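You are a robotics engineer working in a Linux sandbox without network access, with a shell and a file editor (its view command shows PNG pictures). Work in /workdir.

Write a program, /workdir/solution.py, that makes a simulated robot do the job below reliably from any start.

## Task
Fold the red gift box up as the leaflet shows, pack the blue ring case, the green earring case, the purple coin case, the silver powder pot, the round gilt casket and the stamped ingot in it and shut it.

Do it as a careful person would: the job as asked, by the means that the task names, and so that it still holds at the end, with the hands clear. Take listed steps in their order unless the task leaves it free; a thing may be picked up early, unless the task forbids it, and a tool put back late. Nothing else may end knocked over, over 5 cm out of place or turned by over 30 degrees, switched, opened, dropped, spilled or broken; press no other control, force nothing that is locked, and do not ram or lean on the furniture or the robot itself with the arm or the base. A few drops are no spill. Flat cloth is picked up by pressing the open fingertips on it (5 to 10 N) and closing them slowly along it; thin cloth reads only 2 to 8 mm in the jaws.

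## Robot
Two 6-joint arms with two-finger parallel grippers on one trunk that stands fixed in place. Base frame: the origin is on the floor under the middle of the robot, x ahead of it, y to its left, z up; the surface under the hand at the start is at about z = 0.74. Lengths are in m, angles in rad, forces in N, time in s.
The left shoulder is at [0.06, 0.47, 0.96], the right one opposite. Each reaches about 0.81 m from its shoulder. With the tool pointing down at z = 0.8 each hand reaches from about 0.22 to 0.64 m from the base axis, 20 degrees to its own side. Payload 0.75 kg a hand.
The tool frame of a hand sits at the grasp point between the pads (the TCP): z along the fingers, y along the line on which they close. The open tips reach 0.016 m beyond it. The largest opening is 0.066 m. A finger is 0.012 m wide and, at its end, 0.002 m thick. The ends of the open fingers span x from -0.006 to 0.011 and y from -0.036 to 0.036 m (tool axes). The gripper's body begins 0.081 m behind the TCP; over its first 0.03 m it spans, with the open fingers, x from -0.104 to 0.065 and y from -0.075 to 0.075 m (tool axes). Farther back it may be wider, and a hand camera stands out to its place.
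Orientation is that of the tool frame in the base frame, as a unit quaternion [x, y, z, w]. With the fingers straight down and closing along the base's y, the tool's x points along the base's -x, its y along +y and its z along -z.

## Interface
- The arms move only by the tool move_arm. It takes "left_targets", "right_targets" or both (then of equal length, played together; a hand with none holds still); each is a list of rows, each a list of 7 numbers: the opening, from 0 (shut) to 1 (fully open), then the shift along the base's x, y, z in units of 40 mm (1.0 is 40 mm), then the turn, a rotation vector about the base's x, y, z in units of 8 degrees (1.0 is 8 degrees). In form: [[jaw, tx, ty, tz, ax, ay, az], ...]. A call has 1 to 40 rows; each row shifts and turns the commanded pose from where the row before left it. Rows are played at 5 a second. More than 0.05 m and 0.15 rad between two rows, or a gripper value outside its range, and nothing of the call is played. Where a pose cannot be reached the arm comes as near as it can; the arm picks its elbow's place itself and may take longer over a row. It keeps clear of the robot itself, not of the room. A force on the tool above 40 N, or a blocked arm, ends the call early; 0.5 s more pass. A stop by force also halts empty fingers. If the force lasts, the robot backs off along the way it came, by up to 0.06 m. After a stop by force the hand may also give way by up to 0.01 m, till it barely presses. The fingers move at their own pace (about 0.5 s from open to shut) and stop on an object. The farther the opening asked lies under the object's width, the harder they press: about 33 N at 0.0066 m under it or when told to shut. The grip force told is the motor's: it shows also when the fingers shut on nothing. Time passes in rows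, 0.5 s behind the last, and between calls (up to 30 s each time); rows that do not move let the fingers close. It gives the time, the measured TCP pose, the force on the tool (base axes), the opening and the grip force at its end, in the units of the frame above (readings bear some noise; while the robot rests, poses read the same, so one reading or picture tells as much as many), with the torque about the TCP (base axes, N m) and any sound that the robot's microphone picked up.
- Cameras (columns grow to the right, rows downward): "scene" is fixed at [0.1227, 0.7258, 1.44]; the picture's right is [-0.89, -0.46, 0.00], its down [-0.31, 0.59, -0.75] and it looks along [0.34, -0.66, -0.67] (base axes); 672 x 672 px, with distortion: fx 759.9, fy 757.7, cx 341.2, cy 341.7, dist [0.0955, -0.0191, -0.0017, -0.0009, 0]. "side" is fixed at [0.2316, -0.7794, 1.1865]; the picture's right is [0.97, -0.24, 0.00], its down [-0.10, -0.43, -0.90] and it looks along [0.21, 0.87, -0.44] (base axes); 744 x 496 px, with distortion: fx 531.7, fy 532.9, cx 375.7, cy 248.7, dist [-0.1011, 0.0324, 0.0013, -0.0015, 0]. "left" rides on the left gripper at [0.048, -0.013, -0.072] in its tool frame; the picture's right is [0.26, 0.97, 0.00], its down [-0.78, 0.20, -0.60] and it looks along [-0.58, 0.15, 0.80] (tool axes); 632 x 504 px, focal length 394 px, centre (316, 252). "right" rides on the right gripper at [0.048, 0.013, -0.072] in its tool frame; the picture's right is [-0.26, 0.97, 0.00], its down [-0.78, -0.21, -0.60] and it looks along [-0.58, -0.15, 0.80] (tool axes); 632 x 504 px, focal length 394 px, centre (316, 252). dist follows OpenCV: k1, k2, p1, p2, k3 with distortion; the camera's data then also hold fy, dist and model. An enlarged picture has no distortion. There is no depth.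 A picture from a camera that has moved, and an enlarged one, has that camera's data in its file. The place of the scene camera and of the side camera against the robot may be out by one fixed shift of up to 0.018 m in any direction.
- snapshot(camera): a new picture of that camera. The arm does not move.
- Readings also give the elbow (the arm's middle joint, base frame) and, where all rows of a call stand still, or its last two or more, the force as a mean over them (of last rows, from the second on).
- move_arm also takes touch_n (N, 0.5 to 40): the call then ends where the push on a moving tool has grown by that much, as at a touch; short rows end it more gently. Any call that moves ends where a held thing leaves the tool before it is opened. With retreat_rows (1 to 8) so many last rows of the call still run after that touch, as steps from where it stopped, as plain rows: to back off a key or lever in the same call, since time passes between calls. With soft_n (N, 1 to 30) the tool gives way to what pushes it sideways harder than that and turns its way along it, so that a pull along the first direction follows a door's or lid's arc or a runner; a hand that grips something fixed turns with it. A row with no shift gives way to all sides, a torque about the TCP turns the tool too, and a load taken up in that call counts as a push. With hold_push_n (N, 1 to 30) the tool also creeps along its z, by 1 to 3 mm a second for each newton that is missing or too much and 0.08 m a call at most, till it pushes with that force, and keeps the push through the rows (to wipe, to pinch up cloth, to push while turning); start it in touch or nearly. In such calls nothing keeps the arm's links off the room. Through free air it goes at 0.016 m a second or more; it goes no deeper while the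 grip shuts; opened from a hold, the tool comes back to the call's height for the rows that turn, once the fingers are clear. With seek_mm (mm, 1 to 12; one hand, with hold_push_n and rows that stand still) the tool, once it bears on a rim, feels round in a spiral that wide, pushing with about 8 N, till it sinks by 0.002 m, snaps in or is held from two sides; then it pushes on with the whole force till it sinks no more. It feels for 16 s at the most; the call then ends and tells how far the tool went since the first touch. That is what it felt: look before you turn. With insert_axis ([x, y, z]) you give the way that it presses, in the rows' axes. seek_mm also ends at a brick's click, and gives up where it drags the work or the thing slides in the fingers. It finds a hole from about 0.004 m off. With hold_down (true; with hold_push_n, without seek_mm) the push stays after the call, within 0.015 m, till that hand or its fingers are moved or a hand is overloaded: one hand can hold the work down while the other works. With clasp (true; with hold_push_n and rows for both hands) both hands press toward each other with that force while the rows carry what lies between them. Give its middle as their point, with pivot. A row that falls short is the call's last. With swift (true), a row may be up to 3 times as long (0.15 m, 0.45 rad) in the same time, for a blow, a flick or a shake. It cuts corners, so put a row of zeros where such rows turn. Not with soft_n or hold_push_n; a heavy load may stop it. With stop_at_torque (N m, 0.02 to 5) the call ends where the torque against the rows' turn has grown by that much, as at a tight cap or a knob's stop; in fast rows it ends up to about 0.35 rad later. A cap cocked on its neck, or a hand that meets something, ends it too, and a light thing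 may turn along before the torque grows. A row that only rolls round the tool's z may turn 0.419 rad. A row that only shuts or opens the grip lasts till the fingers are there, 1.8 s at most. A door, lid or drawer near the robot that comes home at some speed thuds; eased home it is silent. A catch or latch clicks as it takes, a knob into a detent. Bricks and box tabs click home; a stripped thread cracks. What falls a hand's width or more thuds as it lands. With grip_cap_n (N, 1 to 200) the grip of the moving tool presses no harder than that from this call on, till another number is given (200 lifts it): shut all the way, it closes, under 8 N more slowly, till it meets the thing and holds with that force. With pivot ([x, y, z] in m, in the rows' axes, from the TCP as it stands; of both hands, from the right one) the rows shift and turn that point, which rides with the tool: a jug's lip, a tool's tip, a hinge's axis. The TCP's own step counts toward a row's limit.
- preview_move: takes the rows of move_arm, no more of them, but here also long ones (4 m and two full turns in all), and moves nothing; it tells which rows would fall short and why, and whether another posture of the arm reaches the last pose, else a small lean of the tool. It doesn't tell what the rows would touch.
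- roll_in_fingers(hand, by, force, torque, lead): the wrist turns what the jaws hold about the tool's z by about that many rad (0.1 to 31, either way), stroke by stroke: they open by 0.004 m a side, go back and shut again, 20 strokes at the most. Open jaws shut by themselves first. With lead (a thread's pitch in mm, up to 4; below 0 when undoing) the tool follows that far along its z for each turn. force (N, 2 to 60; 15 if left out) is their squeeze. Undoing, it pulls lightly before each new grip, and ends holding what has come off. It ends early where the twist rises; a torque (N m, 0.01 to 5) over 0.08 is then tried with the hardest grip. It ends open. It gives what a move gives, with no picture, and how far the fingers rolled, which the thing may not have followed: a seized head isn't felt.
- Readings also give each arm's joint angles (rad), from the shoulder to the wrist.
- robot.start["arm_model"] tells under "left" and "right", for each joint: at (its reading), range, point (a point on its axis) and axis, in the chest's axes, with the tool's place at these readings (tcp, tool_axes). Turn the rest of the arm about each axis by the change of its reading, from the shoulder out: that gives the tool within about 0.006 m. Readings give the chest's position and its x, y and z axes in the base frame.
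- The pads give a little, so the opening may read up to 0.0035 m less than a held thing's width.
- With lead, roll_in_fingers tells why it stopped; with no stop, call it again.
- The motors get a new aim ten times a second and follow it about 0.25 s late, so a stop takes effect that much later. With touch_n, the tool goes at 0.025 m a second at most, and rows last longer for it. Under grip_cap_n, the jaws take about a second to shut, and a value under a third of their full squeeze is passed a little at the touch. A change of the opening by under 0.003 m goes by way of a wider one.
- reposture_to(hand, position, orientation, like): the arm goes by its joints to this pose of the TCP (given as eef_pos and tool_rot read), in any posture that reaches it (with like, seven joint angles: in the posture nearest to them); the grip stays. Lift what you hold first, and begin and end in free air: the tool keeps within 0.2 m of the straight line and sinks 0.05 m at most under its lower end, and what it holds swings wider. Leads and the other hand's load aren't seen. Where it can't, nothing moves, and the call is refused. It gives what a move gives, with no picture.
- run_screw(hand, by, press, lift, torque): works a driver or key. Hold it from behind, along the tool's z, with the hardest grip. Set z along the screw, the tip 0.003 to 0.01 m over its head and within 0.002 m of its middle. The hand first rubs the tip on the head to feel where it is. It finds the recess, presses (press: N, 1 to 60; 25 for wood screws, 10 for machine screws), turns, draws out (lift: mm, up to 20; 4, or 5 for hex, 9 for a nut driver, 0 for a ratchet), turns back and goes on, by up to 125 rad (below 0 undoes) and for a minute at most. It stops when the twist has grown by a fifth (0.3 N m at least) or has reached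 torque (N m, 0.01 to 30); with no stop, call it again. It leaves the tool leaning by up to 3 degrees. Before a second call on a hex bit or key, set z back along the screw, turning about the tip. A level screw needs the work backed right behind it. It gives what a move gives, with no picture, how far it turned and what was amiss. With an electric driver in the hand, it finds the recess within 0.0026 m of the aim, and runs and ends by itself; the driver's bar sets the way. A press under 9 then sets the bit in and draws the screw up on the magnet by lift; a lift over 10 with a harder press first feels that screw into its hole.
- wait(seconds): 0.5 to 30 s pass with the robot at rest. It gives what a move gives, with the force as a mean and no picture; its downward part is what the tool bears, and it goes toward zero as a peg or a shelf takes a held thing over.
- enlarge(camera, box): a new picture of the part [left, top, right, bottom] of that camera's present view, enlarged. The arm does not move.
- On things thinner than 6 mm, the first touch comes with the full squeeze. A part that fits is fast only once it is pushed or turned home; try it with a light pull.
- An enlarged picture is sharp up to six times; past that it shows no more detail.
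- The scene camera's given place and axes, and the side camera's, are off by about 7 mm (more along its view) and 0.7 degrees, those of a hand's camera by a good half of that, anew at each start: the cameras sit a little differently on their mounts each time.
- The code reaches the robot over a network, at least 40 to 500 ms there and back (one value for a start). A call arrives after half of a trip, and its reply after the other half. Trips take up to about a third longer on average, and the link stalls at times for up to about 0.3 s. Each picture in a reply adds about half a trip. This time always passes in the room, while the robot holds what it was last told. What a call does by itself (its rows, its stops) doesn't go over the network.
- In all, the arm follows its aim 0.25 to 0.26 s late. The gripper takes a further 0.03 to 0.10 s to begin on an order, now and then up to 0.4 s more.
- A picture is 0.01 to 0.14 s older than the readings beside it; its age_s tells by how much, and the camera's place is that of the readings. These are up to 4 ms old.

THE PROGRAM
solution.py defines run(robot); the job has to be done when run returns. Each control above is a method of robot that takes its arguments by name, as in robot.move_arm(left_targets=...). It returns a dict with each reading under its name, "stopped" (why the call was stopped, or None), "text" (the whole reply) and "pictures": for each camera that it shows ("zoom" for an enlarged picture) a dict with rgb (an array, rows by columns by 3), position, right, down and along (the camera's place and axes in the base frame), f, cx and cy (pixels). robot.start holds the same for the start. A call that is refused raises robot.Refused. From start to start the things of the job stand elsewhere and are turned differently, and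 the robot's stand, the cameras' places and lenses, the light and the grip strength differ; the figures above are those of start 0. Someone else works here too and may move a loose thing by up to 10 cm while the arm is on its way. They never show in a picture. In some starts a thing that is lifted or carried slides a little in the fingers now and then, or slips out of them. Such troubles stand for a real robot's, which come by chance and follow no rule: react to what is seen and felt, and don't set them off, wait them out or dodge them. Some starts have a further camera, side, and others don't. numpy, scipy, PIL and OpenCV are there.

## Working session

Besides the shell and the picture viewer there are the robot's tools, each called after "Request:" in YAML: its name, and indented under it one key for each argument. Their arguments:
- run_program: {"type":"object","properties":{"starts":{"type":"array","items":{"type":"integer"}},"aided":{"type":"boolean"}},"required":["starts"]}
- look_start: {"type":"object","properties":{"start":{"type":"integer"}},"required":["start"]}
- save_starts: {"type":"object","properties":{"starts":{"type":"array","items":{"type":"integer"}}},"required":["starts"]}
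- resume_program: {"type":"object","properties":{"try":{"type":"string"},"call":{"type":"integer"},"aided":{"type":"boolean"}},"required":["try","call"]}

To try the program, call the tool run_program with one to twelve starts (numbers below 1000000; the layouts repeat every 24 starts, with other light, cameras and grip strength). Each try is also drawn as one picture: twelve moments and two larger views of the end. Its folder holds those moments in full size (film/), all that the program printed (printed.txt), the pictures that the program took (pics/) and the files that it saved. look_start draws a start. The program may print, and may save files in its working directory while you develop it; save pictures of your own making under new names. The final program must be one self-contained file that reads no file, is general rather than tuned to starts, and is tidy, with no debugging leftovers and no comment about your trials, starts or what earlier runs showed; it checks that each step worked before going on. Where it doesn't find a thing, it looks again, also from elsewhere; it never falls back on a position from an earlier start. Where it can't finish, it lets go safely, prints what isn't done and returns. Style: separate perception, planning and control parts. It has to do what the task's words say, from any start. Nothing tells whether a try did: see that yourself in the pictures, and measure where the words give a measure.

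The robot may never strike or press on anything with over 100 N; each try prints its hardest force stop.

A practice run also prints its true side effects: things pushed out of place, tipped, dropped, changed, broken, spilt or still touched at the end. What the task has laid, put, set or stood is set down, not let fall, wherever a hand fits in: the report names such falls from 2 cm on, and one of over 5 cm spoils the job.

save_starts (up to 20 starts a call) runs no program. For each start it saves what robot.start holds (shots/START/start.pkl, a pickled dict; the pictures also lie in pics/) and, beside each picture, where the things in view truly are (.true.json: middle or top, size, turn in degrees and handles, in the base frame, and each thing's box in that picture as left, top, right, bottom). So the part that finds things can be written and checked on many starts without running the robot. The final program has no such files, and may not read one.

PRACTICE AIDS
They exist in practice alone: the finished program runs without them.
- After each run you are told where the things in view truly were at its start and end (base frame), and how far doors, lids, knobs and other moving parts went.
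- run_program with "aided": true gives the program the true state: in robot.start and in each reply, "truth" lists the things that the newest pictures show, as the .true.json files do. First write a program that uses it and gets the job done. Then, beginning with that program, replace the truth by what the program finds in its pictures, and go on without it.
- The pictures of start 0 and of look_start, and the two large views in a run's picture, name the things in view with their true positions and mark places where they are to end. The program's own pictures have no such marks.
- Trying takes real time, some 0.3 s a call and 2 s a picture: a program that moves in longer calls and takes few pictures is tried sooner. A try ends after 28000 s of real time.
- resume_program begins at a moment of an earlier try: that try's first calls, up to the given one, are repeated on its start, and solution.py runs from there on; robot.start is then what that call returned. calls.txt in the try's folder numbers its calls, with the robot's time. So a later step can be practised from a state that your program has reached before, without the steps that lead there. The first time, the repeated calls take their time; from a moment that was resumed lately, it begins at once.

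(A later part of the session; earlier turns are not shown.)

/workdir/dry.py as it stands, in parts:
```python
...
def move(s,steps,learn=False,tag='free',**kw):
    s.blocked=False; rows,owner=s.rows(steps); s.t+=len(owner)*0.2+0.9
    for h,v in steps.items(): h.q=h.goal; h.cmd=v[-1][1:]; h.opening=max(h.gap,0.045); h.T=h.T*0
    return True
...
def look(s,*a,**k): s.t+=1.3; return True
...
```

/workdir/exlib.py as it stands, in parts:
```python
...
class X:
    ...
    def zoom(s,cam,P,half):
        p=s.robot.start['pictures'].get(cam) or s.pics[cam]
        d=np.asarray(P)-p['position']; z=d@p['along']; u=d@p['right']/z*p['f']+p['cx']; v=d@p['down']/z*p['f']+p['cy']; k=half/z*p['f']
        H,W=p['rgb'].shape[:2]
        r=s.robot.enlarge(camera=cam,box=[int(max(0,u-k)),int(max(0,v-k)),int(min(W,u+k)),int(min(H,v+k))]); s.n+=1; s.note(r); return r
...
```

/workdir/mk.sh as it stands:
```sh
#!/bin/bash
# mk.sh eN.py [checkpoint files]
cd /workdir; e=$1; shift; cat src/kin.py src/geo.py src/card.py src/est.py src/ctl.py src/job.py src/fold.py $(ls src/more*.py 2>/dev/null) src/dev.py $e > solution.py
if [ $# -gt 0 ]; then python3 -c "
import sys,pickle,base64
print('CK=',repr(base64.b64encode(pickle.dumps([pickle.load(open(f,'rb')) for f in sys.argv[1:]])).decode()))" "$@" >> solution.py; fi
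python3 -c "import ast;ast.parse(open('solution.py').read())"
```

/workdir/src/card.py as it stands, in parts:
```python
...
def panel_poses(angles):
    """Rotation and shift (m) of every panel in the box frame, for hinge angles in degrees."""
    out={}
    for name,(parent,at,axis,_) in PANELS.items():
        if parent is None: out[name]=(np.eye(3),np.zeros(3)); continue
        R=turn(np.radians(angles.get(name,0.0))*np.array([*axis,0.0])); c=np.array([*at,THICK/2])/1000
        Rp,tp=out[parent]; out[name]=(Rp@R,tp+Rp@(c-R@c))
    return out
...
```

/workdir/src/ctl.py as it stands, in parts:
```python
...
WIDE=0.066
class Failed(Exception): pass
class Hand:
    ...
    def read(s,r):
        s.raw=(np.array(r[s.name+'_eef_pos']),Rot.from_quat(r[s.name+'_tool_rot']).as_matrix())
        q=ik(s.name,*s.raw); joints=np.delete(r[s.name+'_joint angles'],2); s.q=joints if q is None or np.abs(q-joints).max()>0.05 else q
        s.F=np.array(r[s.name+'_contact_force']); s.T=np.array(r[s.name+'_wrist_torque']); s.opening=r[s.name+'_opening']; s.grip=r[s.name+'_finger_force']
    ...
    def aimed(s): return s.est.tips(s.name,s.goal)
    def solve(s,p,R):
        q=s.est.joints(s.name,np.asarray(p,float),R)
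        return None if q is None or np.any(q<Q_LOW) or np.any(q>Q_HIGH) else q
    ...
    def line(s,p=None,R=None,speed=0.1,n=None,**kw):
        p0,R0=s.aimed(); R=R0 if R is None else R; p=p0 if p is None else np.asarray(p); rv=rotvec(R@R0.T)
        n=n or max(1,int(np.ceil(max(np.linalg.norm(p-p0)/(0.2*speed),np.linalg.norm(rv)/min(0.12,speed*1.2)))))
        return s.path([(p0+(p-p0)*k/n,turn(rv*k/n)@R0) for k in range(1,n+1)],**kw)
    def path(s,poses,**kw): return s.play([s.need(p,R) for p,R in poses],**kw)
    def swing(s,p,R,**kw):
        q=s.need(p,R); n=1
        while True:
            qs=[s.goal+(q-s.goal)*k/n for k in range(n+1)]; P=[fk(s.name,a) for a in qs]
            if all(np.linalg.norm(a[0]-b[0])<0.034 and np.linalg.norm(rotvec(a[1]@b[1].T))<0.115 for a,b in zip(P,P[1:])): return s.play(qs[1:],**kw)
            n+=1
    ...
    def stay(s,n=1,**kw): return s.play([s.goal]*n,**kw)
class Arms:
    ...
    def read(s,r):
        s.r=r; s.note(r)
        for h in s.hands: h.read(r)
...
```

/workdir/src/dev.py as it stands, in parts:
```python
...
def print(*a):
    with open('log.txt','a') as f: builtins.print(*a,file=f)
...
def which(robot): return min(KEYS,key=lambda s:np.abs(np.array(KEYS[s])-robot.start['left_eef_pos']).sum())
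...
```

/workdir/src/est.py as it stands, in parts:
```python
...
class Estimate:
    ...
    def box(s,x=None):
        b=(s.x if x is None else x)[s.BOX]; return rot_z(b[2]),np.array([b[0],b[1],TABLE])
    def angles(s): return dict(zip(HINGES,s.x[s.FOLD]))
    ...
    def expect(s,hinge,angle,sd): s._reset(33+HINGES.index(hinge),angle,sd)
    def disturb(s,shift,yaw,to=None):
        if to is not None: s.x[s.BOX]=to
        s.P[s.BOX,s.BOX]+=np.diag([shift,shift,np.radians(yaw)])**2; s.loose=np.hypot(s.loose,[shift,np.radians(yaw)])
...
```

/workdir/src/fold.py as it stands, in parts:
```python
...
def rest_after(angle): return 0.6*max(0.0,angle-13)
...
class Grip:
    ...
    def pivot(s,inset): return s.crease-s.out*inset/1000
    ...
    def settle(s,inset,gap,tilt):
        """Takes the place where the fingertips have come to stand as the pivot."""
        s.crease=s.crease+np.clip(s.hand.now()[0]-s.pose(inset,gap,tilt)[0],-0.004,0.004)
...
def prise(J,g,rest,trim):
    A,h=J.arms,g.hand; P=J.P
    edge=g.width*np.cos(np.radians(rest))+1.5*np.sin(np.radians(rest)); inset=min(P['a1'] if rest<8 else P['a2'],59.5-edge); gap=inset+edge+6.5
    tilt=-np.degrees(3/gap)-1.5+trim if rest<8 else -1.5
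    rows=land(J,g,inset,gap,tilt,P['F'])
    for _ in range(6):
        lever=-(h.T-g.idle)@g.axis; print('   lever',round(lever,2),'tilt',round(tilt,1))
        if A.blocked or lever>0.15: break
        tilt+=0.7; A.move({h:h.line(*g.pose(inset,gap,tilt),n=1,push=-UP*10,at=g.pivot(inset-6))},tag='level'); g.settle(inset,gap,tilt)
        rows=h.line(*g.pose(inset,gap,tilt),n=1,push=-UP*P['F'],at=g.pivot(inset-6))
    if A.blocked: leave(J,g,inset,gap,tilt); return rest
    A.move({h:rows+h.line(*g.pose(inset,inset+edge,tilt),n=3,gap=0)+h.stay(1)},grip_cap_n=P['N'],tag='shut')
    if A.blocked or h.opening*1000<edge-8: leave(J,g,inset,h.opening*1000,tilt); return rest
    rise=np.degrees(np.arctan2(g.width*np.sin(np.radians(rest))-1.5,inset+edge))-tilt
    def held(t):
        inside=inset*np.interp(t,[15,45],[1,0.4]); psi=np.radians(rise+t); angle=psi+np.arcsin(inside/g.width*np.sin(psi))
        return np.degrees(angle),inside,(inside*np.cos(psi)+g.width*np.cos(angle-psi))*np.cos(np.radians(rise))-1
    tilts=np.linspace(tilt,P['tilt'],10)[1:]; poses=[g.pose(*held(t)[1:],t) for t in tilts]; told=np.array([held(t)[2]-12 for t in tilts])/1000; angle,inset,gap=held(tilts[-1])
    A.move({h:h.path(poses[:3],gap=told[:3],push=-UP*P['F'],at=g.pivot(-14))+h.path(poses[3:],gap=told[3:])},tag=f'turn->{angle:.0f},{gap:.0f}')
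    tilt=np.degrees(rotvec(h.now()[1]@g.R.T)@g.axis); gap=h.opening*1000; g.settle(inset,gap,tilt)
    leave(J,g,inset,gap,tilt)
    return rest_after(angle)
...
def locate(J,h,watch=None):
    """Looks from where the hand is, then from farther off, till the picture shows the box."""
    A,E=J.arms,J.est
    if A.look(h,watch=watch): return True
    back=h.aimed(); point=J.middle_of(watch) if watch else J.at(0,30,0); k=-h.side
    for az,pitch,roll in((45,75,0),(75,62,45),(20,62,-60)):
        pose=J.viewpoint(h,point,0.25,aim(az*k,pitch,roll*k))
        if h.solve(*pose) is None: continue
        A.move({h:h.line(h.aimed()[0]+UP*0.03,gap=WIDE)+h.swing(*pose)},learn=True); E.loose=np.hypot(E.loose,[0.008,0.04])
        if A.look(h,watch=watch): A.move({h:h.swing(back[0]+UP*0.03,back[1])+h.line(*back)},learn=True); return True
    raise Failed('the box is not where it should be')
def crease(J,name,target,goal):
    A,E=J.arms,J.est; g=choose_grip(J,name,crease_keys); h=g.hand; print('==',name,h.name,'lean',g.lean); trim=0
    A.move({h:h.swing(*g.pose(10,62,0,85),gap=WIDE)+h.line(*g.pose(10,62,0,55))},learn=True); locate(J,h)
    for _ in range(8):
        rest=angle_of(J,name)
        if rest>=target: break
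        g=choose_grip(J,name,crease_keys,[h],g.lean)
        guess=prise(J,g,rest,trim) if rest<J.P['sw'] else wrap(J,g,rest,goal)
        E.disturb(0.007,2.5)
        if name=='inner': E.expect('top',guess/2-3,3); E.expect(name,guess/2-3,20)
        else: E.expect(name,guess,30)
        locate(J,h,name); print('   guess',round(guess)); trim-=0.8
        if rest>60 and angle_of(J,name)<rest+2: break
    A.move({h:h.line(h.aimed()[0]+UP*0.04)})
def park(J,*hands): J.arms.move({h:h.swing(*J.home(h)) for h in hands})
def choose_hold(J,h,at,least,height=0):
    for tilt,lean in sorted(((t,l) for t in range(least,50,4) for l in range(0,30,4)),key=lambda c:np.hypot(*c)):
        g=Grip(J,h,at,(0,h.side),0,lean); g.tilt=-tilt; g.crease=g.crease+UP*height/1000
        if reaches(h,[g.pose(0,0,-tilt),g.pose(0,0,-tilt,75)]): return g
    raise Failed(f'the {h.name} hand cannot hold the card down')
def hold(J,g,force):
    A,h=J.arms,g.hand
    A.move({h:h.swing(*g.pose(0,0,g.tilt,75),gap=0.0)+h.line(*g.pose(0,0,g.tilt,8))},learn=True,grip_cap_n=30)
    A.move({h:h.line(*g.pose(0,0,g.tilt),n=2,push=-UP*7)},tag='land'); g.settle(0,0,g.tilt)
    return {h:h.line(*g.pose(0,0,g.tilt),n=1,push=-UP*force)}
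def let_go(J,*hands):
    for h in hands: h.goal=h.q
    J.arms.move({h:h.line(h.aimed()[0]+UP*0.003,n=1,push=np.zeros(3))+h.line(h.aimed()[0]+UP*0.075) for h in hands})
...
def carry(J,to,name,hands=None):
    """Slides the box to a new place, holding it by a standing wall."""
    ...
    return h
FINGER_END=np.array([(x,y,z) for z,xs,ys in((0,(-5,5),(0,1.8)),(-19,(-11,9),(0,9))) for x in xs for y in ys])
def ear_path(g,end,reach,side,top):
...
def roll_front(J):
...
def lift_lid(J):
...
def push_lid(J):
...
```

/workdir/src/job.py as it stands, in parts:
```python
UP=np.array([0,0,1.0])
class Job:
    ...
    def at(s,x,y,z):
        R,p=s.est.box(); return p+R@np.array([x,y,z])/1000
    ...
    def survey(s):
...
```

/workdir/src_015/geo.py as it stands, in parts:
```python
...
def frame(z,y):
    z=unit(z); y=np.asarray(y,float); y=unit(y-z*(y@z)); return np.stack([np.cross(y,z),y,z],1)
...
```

```bash
cd /workdir; python3 - <<'EOF'
s=open('src/fold.py').read()
a=s.index("FINGER_END="); b=s.index("ROLL=")
s=s[:a]+'''def ear_pose(J,name,angle,flip,back=0.0):
    s=1 if name[-1]=='+' else -1; end=1 if name[0]=='b' else -1
    R,t=panel_poses({'side'+name[-1]:86,name:angle})[name]; RB,pB=J.est.box(); r=42 if end<0 else 38
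    return pB+RB@(R@np.array([s*(96.6+26+back),end*(66+r),1.5])/1000+t),RB@R@frame([-s,0,0],[0,0,flip])
def fold_ear(J,h,name):
    A,E=J.arms,J.est; side='side'+name[-1]; top=J.P['ear']; start=E.angles()[name]
    def strain(flip):
        qs=[h.solve(*ear_pose(J,name,a,flip,b)) for a,b in[(start,60)]+[(a,0) for a in np.linspace(start,top,7)]]
        return np.inf if any(q is None for q in qs) or np.abs(np.diff(qs,axis=0)).max()>1 else max(abs(q[5]) for q in qs)
    flip=min((1,-1),key=strain); print('==',name,h.name,flip,round(strain(flip),1))
    if strain(flip)==np.inf: raise Failed('ear out of reach')
    pose=lambda a,b=0:ear_pose(J,name,a,flip,b)
    A.move({h:h.line(h.aimed()[0]*[1,1,0]+UP*max(h.aimed()[0][2],pose(0,90)[0][2]))+h.swing(*pose(start,90),gap=WIDE)+h.line(*pose(start,55))},learn=True,grip_cap_n=30); A.look(h)
    A.move({h:h.line(*pose(start),gap=0.04)+h.stay(4,gap=0)},tag='grasp')
    A.move({h:h.path([pose(a) for a in np.linspace(start,top,22)[1:]])},tag='roll')
    if J.P.get('zoom'): A.zoom('side',pose(top)[0],0.08)
    rest=rest_after(top)
    A.move({h:h.path([pose(a) for a in np.linspace(top,rest,9)[1:]])+h.stay(2,gap=0.026)+h.line(*pose(rest,30))+h.line(*pose(rest,70),gap=WIDE)+h.stay(1)},tag='off')
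    E.disturb(0.004,1.5); E.expect(name,rest,30); E.expect(side,E.angles()[side],4); locate(J,h,name)
'''+s[b:]
s=s.replace("tilt=-np.degrees(3/gap)-1.5+trim","tilt=-np.degrees(3/gap)-0.8+trim").replace("if A.blocked or lever>0.15: break\n        tilt+=0.7;","if A.blocked or lever>0.08: break\n        tilt+=0.7 if lever<-0.3 else 0.45;")
s=s.replace("""poses=[g.pose(*held(t)[1:],t) for t in tilts];""","""drags=np.interp(tilts,[tilt,5,40],[0,2,P['drag']]); poses=[g.pose(held(t)[1]+d,held(t)[2],t) for t,d in zip(tilts,drags)];""")
s=s.replace("h.path(poses[:3],gap=told[:3],push=-UP*P['F'],at=g.pivot(-14))+h.path(poses[3:],gap=told[3:])","h.path(poses[:2],gap=told[:2],push=-UP*P['F']-g.out*P['pull'],at=g.pivot(-14))+h.path(poses[2:],gap=told[2:])")
s=s.replace("gap=h.opening*1000; g.settle(inset,gap,tilt)\n    leave","gap=h.opening*1000; g.crease=g.crease-g.out*P['drag']/1000; g.settle(inset,gap,tilt)\n    leave")
s=s.replace("E.loose=np.hypot(E.loose,[0.008,0.04])","E.disturb(0.012,4)").replace("trim-=0.8","trim-=0.4")
open('src/fold.py','w').write(s)
EOF
cat > e12.py <<'EOF'
def job(J):
    A,E=J.arms,J.est; L,R=A.hands; J.survey(); park(J,L,R); y=0.0
    crease(J,'side-',74,146); park(J,L,R); carry(J,(0.385,y,0),'side-'); park(J,L,R)
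    if J.k not in(1,14):
        crease(J,'side+',74,146); park(J,L,R)
        if abs(E.x[30]-0.372)>0.006 or abs(E.x[32])>0.04 or abs(E.x[31])>0.005: carry(J,(0.37,y,0),'side-'); park(J,L,R)
        A.move(hold(J,choose_hold(J,L,(25,200),24),14))
        for n in('fear-','fear+'): fold_ear(J,R,n)
        park(J,R); let_go(J,L); park(J,L); A.move(hold(J,choose_hold(J,R,(25,-150),28),14))
        for n in('bear-','bear+'): fold_ear(J,L,n)
        park(J,L); let_go(J,R)
        crease(J,'inner',20,0); park(J,L,R)
        A.move(hold(J,choose_hold(J,L,(10,35),40),18)); roll_front(J); park(J,R); let_go(J,L); park(J,L)
    crease(J,'wing+',80,165); crease(J,'flap',95,178); park(J,L,R)
    if J.k in(1,14): carry(J,(0.435,y,0),'side-')
    else: carry(J,(0.435,y,0),'front',[R])
    park(J,L,R); crease(J,'wing-',80,165); park(J,L,R)
    A.move(hold(J,choose_hold(J,R,(0,-66),38,47) if J.k not in(1,14) else choose_hold(J,R,(0,-100),38),10)); lift_lid(J); push_lid(J); let_go(J,R); park(J,L,R); A.zoom('side',J.at(0,20,50),0.15)
def run(robot):
    J=Job(robot); J.k=which(robot)
    J.P=dict(a1=11,a2=14,F=19,N=13,tilt=50,Fw=17,end=18,sw=33,ear=155,zoom=1,drag=6,pull=4)
    try: job(J)
    except Exception as e:
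        import traceback; print(traceback.format_exc()[-900:])
EOF
./mk.sh e12.py; python3 dry.py 6 18 12 1 14| cut -c1-370
```

```text
6 side-L:28 carryL 0  side+L:20 carryL 0  fear-R 1 2.7 fear+R 1 2.0 bear-L -1 2.7 bear+L -1 1.9 innerR:18 front:0 wing+L:4 flapL:4 carryR 0  wing-L:4 lift lid 0 push lid 0 []
18 side-L:24 carryL 0  side+L:20 carryL 0  fear-R 1 2.7 fear+R 1 2.0 bear-L -1 2.7 bear+L -1 1.9 innerR:18 front:0 wing+L:4 flapL:4 carryR 0  wing-L:4 lift lid 0 push lid 0 []
12 side-L:22 carryL 0  side+L:20 carryL 0  fear-R 1 2.7 fear+R 1 2.0 bear-L -1 2.7 bear+L -1 1.9 innerR:18 front:0 wing+L:4 flapL:4 carryR 0  wing-L:4 lift lid 0 push lid 0 []
1 side-R:30 carryL 0  wing+L:4 flapL:4 carryL 0  wing-L:4 lift lid 0 push lid 0 []
14 side-R:12 carryL 0  wing+L:4 flapL:4 carryL 0  wing-L:4 lift lid 0 push lid 0 []
```

Request:
run_program:
  starts: [6,18,12,14]
  aided: true

```text
start 6: the program ran to its end; ended at 229 s after 101 calls; force stops 0; side effects: gift box lid is still touched; picture: runs/018_start6/film.png
truly, at the start (base frame, m): red gift box middle [0.455, -0.005, 0.741], turned 2.0 degrees; blue ring case middle [0.34, 0.334, 0.75], turned -166.0 degrees; red gift box inside top [0.455, -0.003, 0.743], turned 2.0 degrees; green earring case middle [0.563, 0.363, 0.749], turned -60.0 degrees; purple coin case middle [0.408, -0.257, 0.748], turned 154.0 degrees; silver powder pot middle [0.446, 0.339, 0.75], turned -56.0 degrees; round gilt casket middle [0.56, -0.212, 0.75], turned -21.0 degrees; stamped ingot middle [0.506, -0.301, 0.748], turned 147.0 degrees; red gift box lid flap middle [0.444, 0.258, 0.741], turned to 0.0 degrees (shut 90.0, open 0.0); red gift box left front ear middle [0.339, -0.104, 0.741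], turned to -0.0 degrees (shut 90.0, open 0.0); red gift box lid middle [0.447, 0.175, 0.741], turned to -0.0 degrees (shut 90.0, open 0.0); red gift box left side middle [0.335, -0.01, 0.741], turned to 0.0 degrees (shut 90.0, open 0.0); red gift box left lid wing middle [0.338, 0.174, 0.741], turned to 0.0 degrees (shut 90.0, open 0.0); red gift box wall top middle [0.46, -0.124, 0.741], turned to -0.0 degrees (shut 90.0, open 0.0); red gift box front wall middle [0.458, -0.098, 0.741], turned to -0.0 degrees (shut 90.0, open 0.0); red gift box inner wall middle [0.461, -0.151, 0.741], turned to -0.0 degrees (shut 90.0, open 0.0)
truly, at the end (base frame, m): red gift box middle [0.373, -0.004, 0.742], turned 0.0 degrees; blue ring case middle [0.34, 0.334, 0.75], turned -166.0 degrees; red gift box inside top [0.373, -0.002, 0.743], turned 0.0 degrees; green earring case middle [0.563, 0.363, 0.749], turned -60.0 degrees; purple coin case middle [0.408, -0.257, 0.748], turned 154.0 degrees; silver powder pot middle [0.446, 0.339, 0.75], turned -56.0 degrees; round gilt casket middle [0.56, -0.212, 0.75], turned -21.0 degrees; stamped ingot middle [0.506, -0.301, 0.748], turned 147.0 degrees; red gift box lid middle [0.372, 0.176, 0.741], turned to 0.0 degrees (shut 90.0, open 0.0); red gift box lid flap middle [0.371, 0.259, 0.741], turned to 0.2 degrees (shut 90.0, open 0.0); red gift box left front ear middle [0.299, -0.075, 0.771], turned to 81.1 degrees (shut 90.0, open 0.0); red gift box right lid wing middle [0.481, 0.18, 0.741], turned to 0.1 degrees (shut 90.0, open 0.0); red gift box back wall middle [0.372, 0.089, 0.741], turned to -0.0 degrees (shut 90.0, open 0.0); red gift box left side middle [0.271, -0.005, 0.765], turned to 76.7 degrees (shut 90.0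, open 0.0); red gift box front wall middle [0.373, -0.097, 0.742], turned to 0.2 degrees (shut 90.0, open 0.0); red gift box right back ear middle [0.475, 0.089, 0.764], turned to -1.1 degrees (shut 90.0, open 0.0)
truly, parts that move: red gift box lid flap turns from 90 (shut) to 0 (open) degrees: 0 at the start, 0 to 0.2 on the way, 0.2 at the end; red gift box left front ear turns from 90 (shut) to 0 (open) degrees: -0 at the start, -16.2 to 154.9 on the way, 81.1 at the end; red gift box lid turns from 90 (shut) to 0 (open) degrees: -0 at the start, -0.3 to 0.3 on the way, 0 at the end; red gift box left side turns from 90 (shut) to 0 (open) degrees: 0 at the start, 0 to 142.3 on the way, 76.7 at the end; red gift box left lid wing turns from 90 (shut) to 0 (open) degrees: 0 at the start, 0 to 0 on the way, 0 at the end; red gift box wall top turns from 90 (shut) to 0 (open) degrees: -0 at the start, -0.1 to -0 on the way, -0.1 at the end; red gift box front wall turns from 90 (shut) to 0 (open) degrees: -0 at the start, -0 to 0.6 on the way, 0.2 at the end; red gift box inner wall turns from 90 (shut) to 0 (open) degrees: -0 at the start, -0 to -0 on the way, -0 at the end

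start 18: the program ran to its end; ended at 387 s after 187 calls; force stops 0; side effects: none; picture: runs/018_start18/film.png
truly, at the start (base frame, m): red gift box middle [0.467, -0.01, 0.741], turned 10.0 degrees; blue ring case middle [0.455, 0.425, 0.75], turned 11.0 degrees; red gift box inside top [0.466, -0.008, 0.743], turned 10.0 degrees; green earring case middle [0.65, 0.311, 0.749], turned -122.0 degrees; purple coin case middle [0.362, -0.252, 0.748], turned -5.0 degrees; silver powder pot middle [0.438, 0.342, 0.75], turned 126.0 degrees; round gilt casket middle [0.55, -0.301, 0.75], turned 54.0 degrees; stamped ingot middle [0.416, -0.344, 0.748], turned -119.0 degrees; red gift box left lid wing middle [0.327, 0.152, 0.741], turned to 0.0 degrees (shut 90.0, open 0.0); red gift box lid middle [0.436, 0.168, 0.741], turned to -0.0 degrees (shut 90.0, open 0.0); red gift box lid flap middle [0.421, 0.25, 0.741], turned to 0.0 degrees (shut 90.0, open 0.0); red gift box left front ear middle [0.365, -0.124, 0.741], turned to -0.0 degrees (shut 90.0, open 0.0); red gift box back wall middle [0.451, 0.082, 0.741], turned to -0.0 degrees (shut 90.0, open 0.0); red gift box left back ear middle [0.333, 0.061, 0.741], turned to 0.0 degrees (shut 90.0, open 0.0); red gift box left side middle [0.348, -0.03, 0.741], turned to 0.0 degrees (shut 90.0, open 0.0); red gift box right lid wing middle [0.543, 0.19, 0.741], turned to 0.0 degrees (shut 90.0, open 0.0)
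truly, at the end (base frame, m): red gift box middle [0.363, 0.02, 0.741], turned 1.0 degrees; blue ring case middle [0.455, 0.425, 0.75], turned 11.0 degrees; red gift box inside top [0.363, 0.022, 0.743], turned 1.0 degrees; green earring case middle [0.65, 0.311, 0.749], turned -122.0 degrees; purple coin case middle [0.362, -0.252, 0.748], turned -5.0 degrees; silver powder pot middle [0.438, 0.342, 0.75], turned 126.0 degrees; round gilt casket middle [0.55, -0.301, 0.75], turned 54.0 degrees; stamped ingot middle [0.416, -0.344, 0.748], turned -119.0 degrees; red gift box left back ear middle [0.286, 0.09, 0.77], turned to 79.2 degrees (shut 90.0, open 0.0); red gift box left lid wing middle [0.252, 0.202, 0.742], turned to 0.1 degrees (shut 90.0, open 0.0); red gift box back wall middle [0.362, 0.113, 0.742], turned to 0.1 degrees (shut 90.0, open 0.0); red gift box lid middle [0.362, 0.2, 0.742], turned to -0.1 degrees (shut 90.0, open 0.0); red gift box left side middle [0.261, 0.019, 0.764], turned to 76.2 degrees (shut 90.0, open 0.0); red gift box lid flap middle [0.361, 0.283, 0.742], turned to 0.1 degrees (shut 90.0, open 0.0); red gift box right back ear middle [0.441, 0.093, 0.771], turned to 75.7 degrees (shut 90.0, open 0.0); red gift box left front ear middle [0.29, -0.051, 0.771], turned to 79.9 degrees (shut 90.0, open 0.0)
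truly, parts that move: red gift box left lid wing turns from 90 (shut) to 0 (open) degrees: 0 at the start, 0 to 0.1 on the way, 0.1 at the end; red gift box lid turns from 90 (shut) to 0 (open) degrees: -0 at the start, -0.2 to 1.1 on the way, -0.1 at the end; red gift box lid flap turns from 90 (shut) to 0 (open) degrees: 0 at the start, 0 to 0.1 on the way, 0.1 at the end; red gift box left front ear turns from 90 (shut) to 0 (open) degrees: -0 at the start, -0.6 to 154.5 on the way, 79.9 at the end; red gift box back wall turns from 90 (shut) to 0 (open) degrees: -0 at the start, -0.6 to 0.7 on the way, 0.1 at the end; red gift box left back ear turns from 90 (shut) to 0 (open) degrees: 0 at the start, -0.7 to 154.2 on the way, 79.2 at the end; red gift box left side turns from 90 (shut) to 0 (open) degrees: 0 at the start, 0 to 133 on the way, 76.2 at the end; red gift box right lid wing turns from 90 (shut) to 0 (open) degrees: 0 at the start, 0 to 0.3 on the way, 0.3 at the end

start 12: the program ran to its end; ended at 401 s after 196 calls; force stops 0; side effects: none; picture: runs/018_start12/film.png
truly, at the start (base frame, m): red gift box middle [0.473, -0.032, 0.741], turned 22.0 degrees; blue ring case middle [0.464, 0.315, 0.75], turned 149.0 degrees; red gift box inside top [0.472, -0.03, 0.743], turned 22.0 degrees; green earring case middle [0.541, 0.275, 0.749], turned 126.0 degrees; purple coin case middle [0.419, -0.428, 0.748], turned 32.0 degrees; silver powder pot middle [0.645, 0.268, 0.75], turned -148.0 degrees; round gilt casket middle [0.344, -0.389, 0.75], turned 149.0 degrees; stamped ingot middle [0.548, -0.419, 0.748], turned 26.0 degrees; red gift box left lid wing middle [0.303, 0.097, 0.741], turned to 0.0 degrees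 (shut 90.0, open 0.0); red gift box lid middle [0.406, 0.135, 0.741], turned to -0.0 degrees (shut 90.0, open 0.0); red gift box left front ear middle [0.397, -0.165, 0.741], turned to -0.0 degrees (shut 90.0, open 0.0); red gift box lid flap middle [0.375, 0.212, 0.741], turned to 0.0 degrees (shut 90.0, open 0.0); red gift box left back ear middle [0.327, 0.009, 0.741], turned to 0.0 degrees (shut 90.0, open 0.0); red gift box left side middle [0.361, -0.077, 0.741], turned to 0.0 degrees (shut 90.0, open 0.0); red gift box back wall middle [0.438, 0.054, 0.741], turned to -0.0 degrees (shut 90.0, open 0.0); red gift box right lid wing middle [0.507, 0.179, 0.741], turned to 0.0 degrees (shut 90.0, open 0.0)
truly, at the end (base frame, m): red gift box middle [0.335, 0.033, 0.741], turned 16.0 degrees; blue ring case middle [0.464, 0.315, 0.75], turned 149.0 degrees; red gift box inside top [0.335, 0.035, 0.743], turned 16.0 degrees; green earring case middle [0.541, 0.275, 0.749], turned 126.0 degrees; purple coin case middle [0.419, -0.428, 0.748], turned 32.0 degrees; silver powder pot middle [0.645, 0.268, 0.75], turned -148.0 degrees; round gilt casket middle [0.344, -0.389, 0.75], turned 149.0 degrees; stamped ingot middle [0.548, -0.419, 0.748], turned 26.0 degrees; red gift box left lid wing middle [0.179, 0.179, 0.742], turned to 0.1 degrees (shut 90.0, open 0.0); red gift box left back ear middle [0.241, 0.079, 0.771], turned to 79.3 degrees (shut 90.0, open 0.0); red gift box lid middle [0.285, 0.206, 0.742], turned to -0.2 degrees (shut 90.0, open 0.0); red gift box back wall middle [0.309, 0.122, 0.742], turned to 0.1 degrees (shut 90.0, open 0.0); red gift box lid flap middle [0.262, 0.286, 0.742], turned to 0.1 degrees (shut 90.0, open 0.0); red gift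 box left side middle [0.236, 0.005, 0.764], turned to 73.5 degrees (shut 90.0, open 0.0); red gift box right back ear middle [0.391, 0.123, 0.771], turned to 80.1 degrees (shut 90.0, open 0.0); red gift box right lid wing middle [0.389, 0.24, 0.742], turned to 0.2 degrees (shut 90.0, open 0.0)
truly, parts that move: red gift box left lid wing turns from 90 (shut) to 0 (open) degrees: 0 at the start, 0 to 0.1 on the way, 0.1 at the end; red gift box lid turns from 90 (shut) to 0 (open) degrees: -0 at the start, -0.3 to 0.5 on the way, -0.2 at the end; red gift box left front ear turns from 90 (shut) to 0 (open) degrees: -0 at the start, -3.6 to 155 on the way, 80.1 at the end; red gift box lid flap turns from 90 (shut) to 0 (open) degrees: 0 at the start, 0 to 0.1 on the way, 0.1 at the end; red gift box left back ear turns from 90 (shut) to 0 (open) degrees: 0 at the start, -3.5 to 154.7 on the way, 79.3 at the end; red gift box left side turns from 90 (shut) to 0 (open) degrees: 0 at the start, 0 to 135.7 on the way, 73.5 at the end; red gift box back wall turns from 90 (shut) to 0 (open) degrees: -0 at the start, -0.5 to 0.3 on the way, 0.1 at the end; red gift box right lid wing turns from 90 (shut) to 0 (open) degrees: 0 at the start, 0 to 0.3 on the way, 0.2 at the end

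start 14: the program ran to its end; ended at 392 s after 199 calls; force stops 1, the hardest at 40 N; side effects: none; picture: runs/018_start14/film.png
truly, at the start (base frame, m): red gift box middle [0.454, -0.03, 0.741], turned -10.0 degrees; blue ring case middle [0.497, 0.305, 0.75], turned 22.0 degrees; red gift box inside top [0.454, -0.028, 0.743], turned -10.0 degrees; green earring case middle [0.351, 0.311, 0.749], turned 17.0 degrees; purple coin case middle [0.348, -0.316, 0.748], turned 33.0 degrees; silver powder pot middle [0.464, 0.44, 0.75], turned -9.0 degrees; round gilt casket middle [0.504, -0.465, 0.75], turned 118.0 degrees; stamped ingot middle [0.451, -0.264, 0.748], turned -18.0 degrees; red gift box left front ear middle [0.319, -0.102, 0.741], turned to -0.0 degrees (shut 90.0, open 0.0); red gift box front wall middle [0.438, -0.121, 0.741], turned to -0.0 degrees (shut 90.0, open 0.0); red gift box wall top middle [0.433, -0.147, 0.741], turned to -0.0 degrees (shut 90.0, open 0.0); red gift box left side middle [0.336, -0.008, 0.741], turned to 0.0 degrees (shut 90.0, open 0.0); red gift box inner wall middle [0.428, -0.173, 0.741], turned to -0.0 degrees (shut 90.0, open 0.0); red gift box left back ear middle [0.352, 0.082, 0.741], turned to 0.0 degrees (shut 90.0, open 0.0); red gift box left lid wing middle [0.379, 0.17, 0.741], turned to 0.0 degrees (shut 90.0, open 0.0); red gift box back wall middle [0.471, 0.062, 0.741], turned to -0.0 degrees (shut 90.0, open 0.0)
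truly, at the end (base frame, m): red gift box middle [0.446, -0.013, 0.742], turned -2.0 degrees; blue ring case middle [0.497, 0.305, 0.75], turned 22.0 degrees; red gift box inside top [0.446, -0.011, 0.743], turned -2.0 degrees; green earring case middle [0.351, 0.312, 0.749], turned 17.0 degrees; purple coin case middle [0.348, -0.316, 0.748], turned 33.0 degrees; silver powder pot middle [0.464, 0.44, 0.75], turned -9.0 degrees; round gilt casket middle [0.504, -0.465, 0.75], turned 118.0 degrees; stamped ingot middle [0.451, -0.264, 0.748], turned -18.0 degrees; red gift box lid flap middle [0.452, 0.199, 0.832], turned to 81.6 degrees (shut 90.0, open 0.0); red gift box left lid wing middle [0.357, 0.151, 0.795], turned to 85.1 degrees (shut 90.0, open 0.0); red gift box lid middle [0.451, 0.155, 0.779], turned to 35.4 degrees (shut 90.0, open 0.0); red gift box inner wall middle [0.441, -0.159, 0.742], turned to 0.3 degrees (shut 90.0, open 0.0); red gift box left front ear middle [0.34, -0.105, 0.764], turned to -0.6 degrees (shut 90.0, open 0.0); red gift box wall top middle [0.442, -0.133, 0.742], turned to 1.3 degrees (shut 90.0, open 0.0); red gift box right lid wing middle [0.545, 0.145, 0.794], turned to 83.6 degrees (shut 90.0, open 0.0); red gift box left back ear middle [0.346, 0.082, 0.764], turned to -0.6 degrees (shut 90.0, open 0.0)
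truly, parts that move: red gift box left front ear turns from 90 (shut) to 0 (open) degrees: -0 at the start, -6.1 to -0 on the way, -0.6 at the end; red gift box front wall turns from 90 (shut) to 0 (open) degrees: -0 at the start, -0 to 2.2 on the way, 0 at the end; red gift box wall top turns from 90 (shut) to 0 (open) degrees: -0 at the start, -0 to 4 on the way, 1.3 at the end; red gift box left side turns from 90 (shut) to 0 (open) degrees: 0 at the start, 0 to 136.1 on the way, 74.6 at the end; red gift box inner wall turns from 90 (shut) to 0 (open) degrees: -0 at the start, -0 to 0.3 on the way, 0.3 at the end; red gift box left back ear turns from 90 (shut) to 0 (open) degrees: 0 at the start, -6 to 0 on the way, -0.6 at the end; red gift box left lid wing turns from 90 (shut) to 0 (open) degrees: 0 at the start, 0 to 166.6 on the way, 85.1 at the end; red gift box back wall turns from 90 (shut) to 0 (open) degrees: -0 at the start, -0.4 to -0 on the way, -0.3 at the end
```

```bash
cd /workdir && ls && wc -l src/*.py && cat lg.sh mk.sh
```

```text
cal1.py
cal2.py
cal3.py
cal4.py
cal5.py
ch.py
dry.py
e1.py
e10.py
e11.py
e12.py
e2.py
e3.py
e4.py
e5.py
e6.py
e7.py
e8.py
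e9.py
exlib.py
fitarm.py
fitfr.py
fitk.py
fitk2.py
kin.py
last.sh
lay.py
lg.sh
lib.py
mk.sh
mz.py
pics
rp.py
runs
shots
solution.py
src
src_015
start0
t1.py
tmp
tq.py
util.py
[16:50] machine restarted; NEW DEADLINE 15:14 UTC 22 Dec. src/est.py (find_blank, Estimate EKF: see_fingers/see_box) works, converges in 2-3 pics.
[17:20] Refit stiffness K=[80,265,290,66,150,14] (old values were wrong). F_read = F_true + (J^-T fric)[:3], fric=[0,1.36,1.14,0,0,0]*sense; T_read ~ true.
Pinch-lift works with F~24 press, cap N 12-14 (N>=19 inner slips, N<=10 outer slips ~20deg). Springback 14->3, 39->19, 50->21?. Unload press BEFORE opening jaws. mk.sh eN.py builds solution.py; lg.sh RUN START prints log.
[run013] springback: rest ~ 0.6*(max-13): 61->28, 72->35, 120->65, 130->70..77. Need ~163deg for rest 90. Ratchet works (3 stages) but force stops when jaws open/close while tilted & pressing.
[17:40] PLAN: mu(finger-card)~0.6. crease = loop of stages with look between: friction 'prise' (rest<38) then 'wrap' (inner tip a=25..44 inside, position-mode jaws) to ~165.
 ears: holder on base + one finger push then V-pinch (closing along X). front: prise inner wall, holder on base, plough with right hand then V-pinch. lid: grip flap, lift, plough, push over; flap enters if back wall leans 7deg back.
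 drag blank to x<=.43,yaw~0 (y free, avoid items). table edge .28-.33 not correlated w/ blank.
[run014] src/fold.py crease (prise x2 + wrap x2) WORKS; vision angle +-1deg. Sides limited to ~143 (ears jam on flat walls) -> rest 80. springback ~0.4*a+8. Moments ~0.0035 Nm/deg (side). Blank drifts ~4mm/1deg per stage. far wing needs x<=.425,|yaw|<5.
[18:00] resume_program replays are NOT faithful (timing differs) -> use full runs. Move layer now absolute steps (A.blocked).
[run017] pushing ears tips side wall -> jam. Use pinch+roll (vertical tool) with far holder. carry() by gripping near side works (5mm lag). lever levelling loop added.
  178 src/card.py
   85 src/ctl.py
   75 src/ctl_old.py
   52 src/dev.py
   93 src/est.py
  205 src/fold.py
   15 src/geo.py
   27 src/job.py
   24 src/kin.py
  754 total
#!/bin/bash
# lg.sh RUN START [from-pattern]
f=$(ls -d /workdir/runs/$1_start$2*|head -1)/log.txt
awk -v p="${3:-==}" 'index($0,p){on=1} on' $f | sed -e 's/(the readings are from after the stop)//; s/ ; the commanded.*//; s/; the commanded.*//; s/ [a-z+-]*=-\?1\b//g; s/ B\[0\.[0-9]*, [^t]*t0$//; s/ True / /' | cut -c1-190
#!/bin/bash
# mk.sh eN.py [checkpoint files]
cd /workdir; e=$1; shift; cat src/kin.py src/geo.py src/card.py src/est.py src/ctl.py src/job.py src/fold.py $(ls src/more*.py 2>/dev/null) src/dev.py $e > solution.py
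if [ $# -gt 0 ]; then python3 -c "
import sys,pickle,base64
print('CK=',repr(base64.b64encode(pickle.dumps([pickle.load(open(f,'rb')) for f in sys.argv[1:]])).decode()))" "$@" >> solution.py; fi
python3 -c "import ast;ast.parse(open('solution.py').read())"
```

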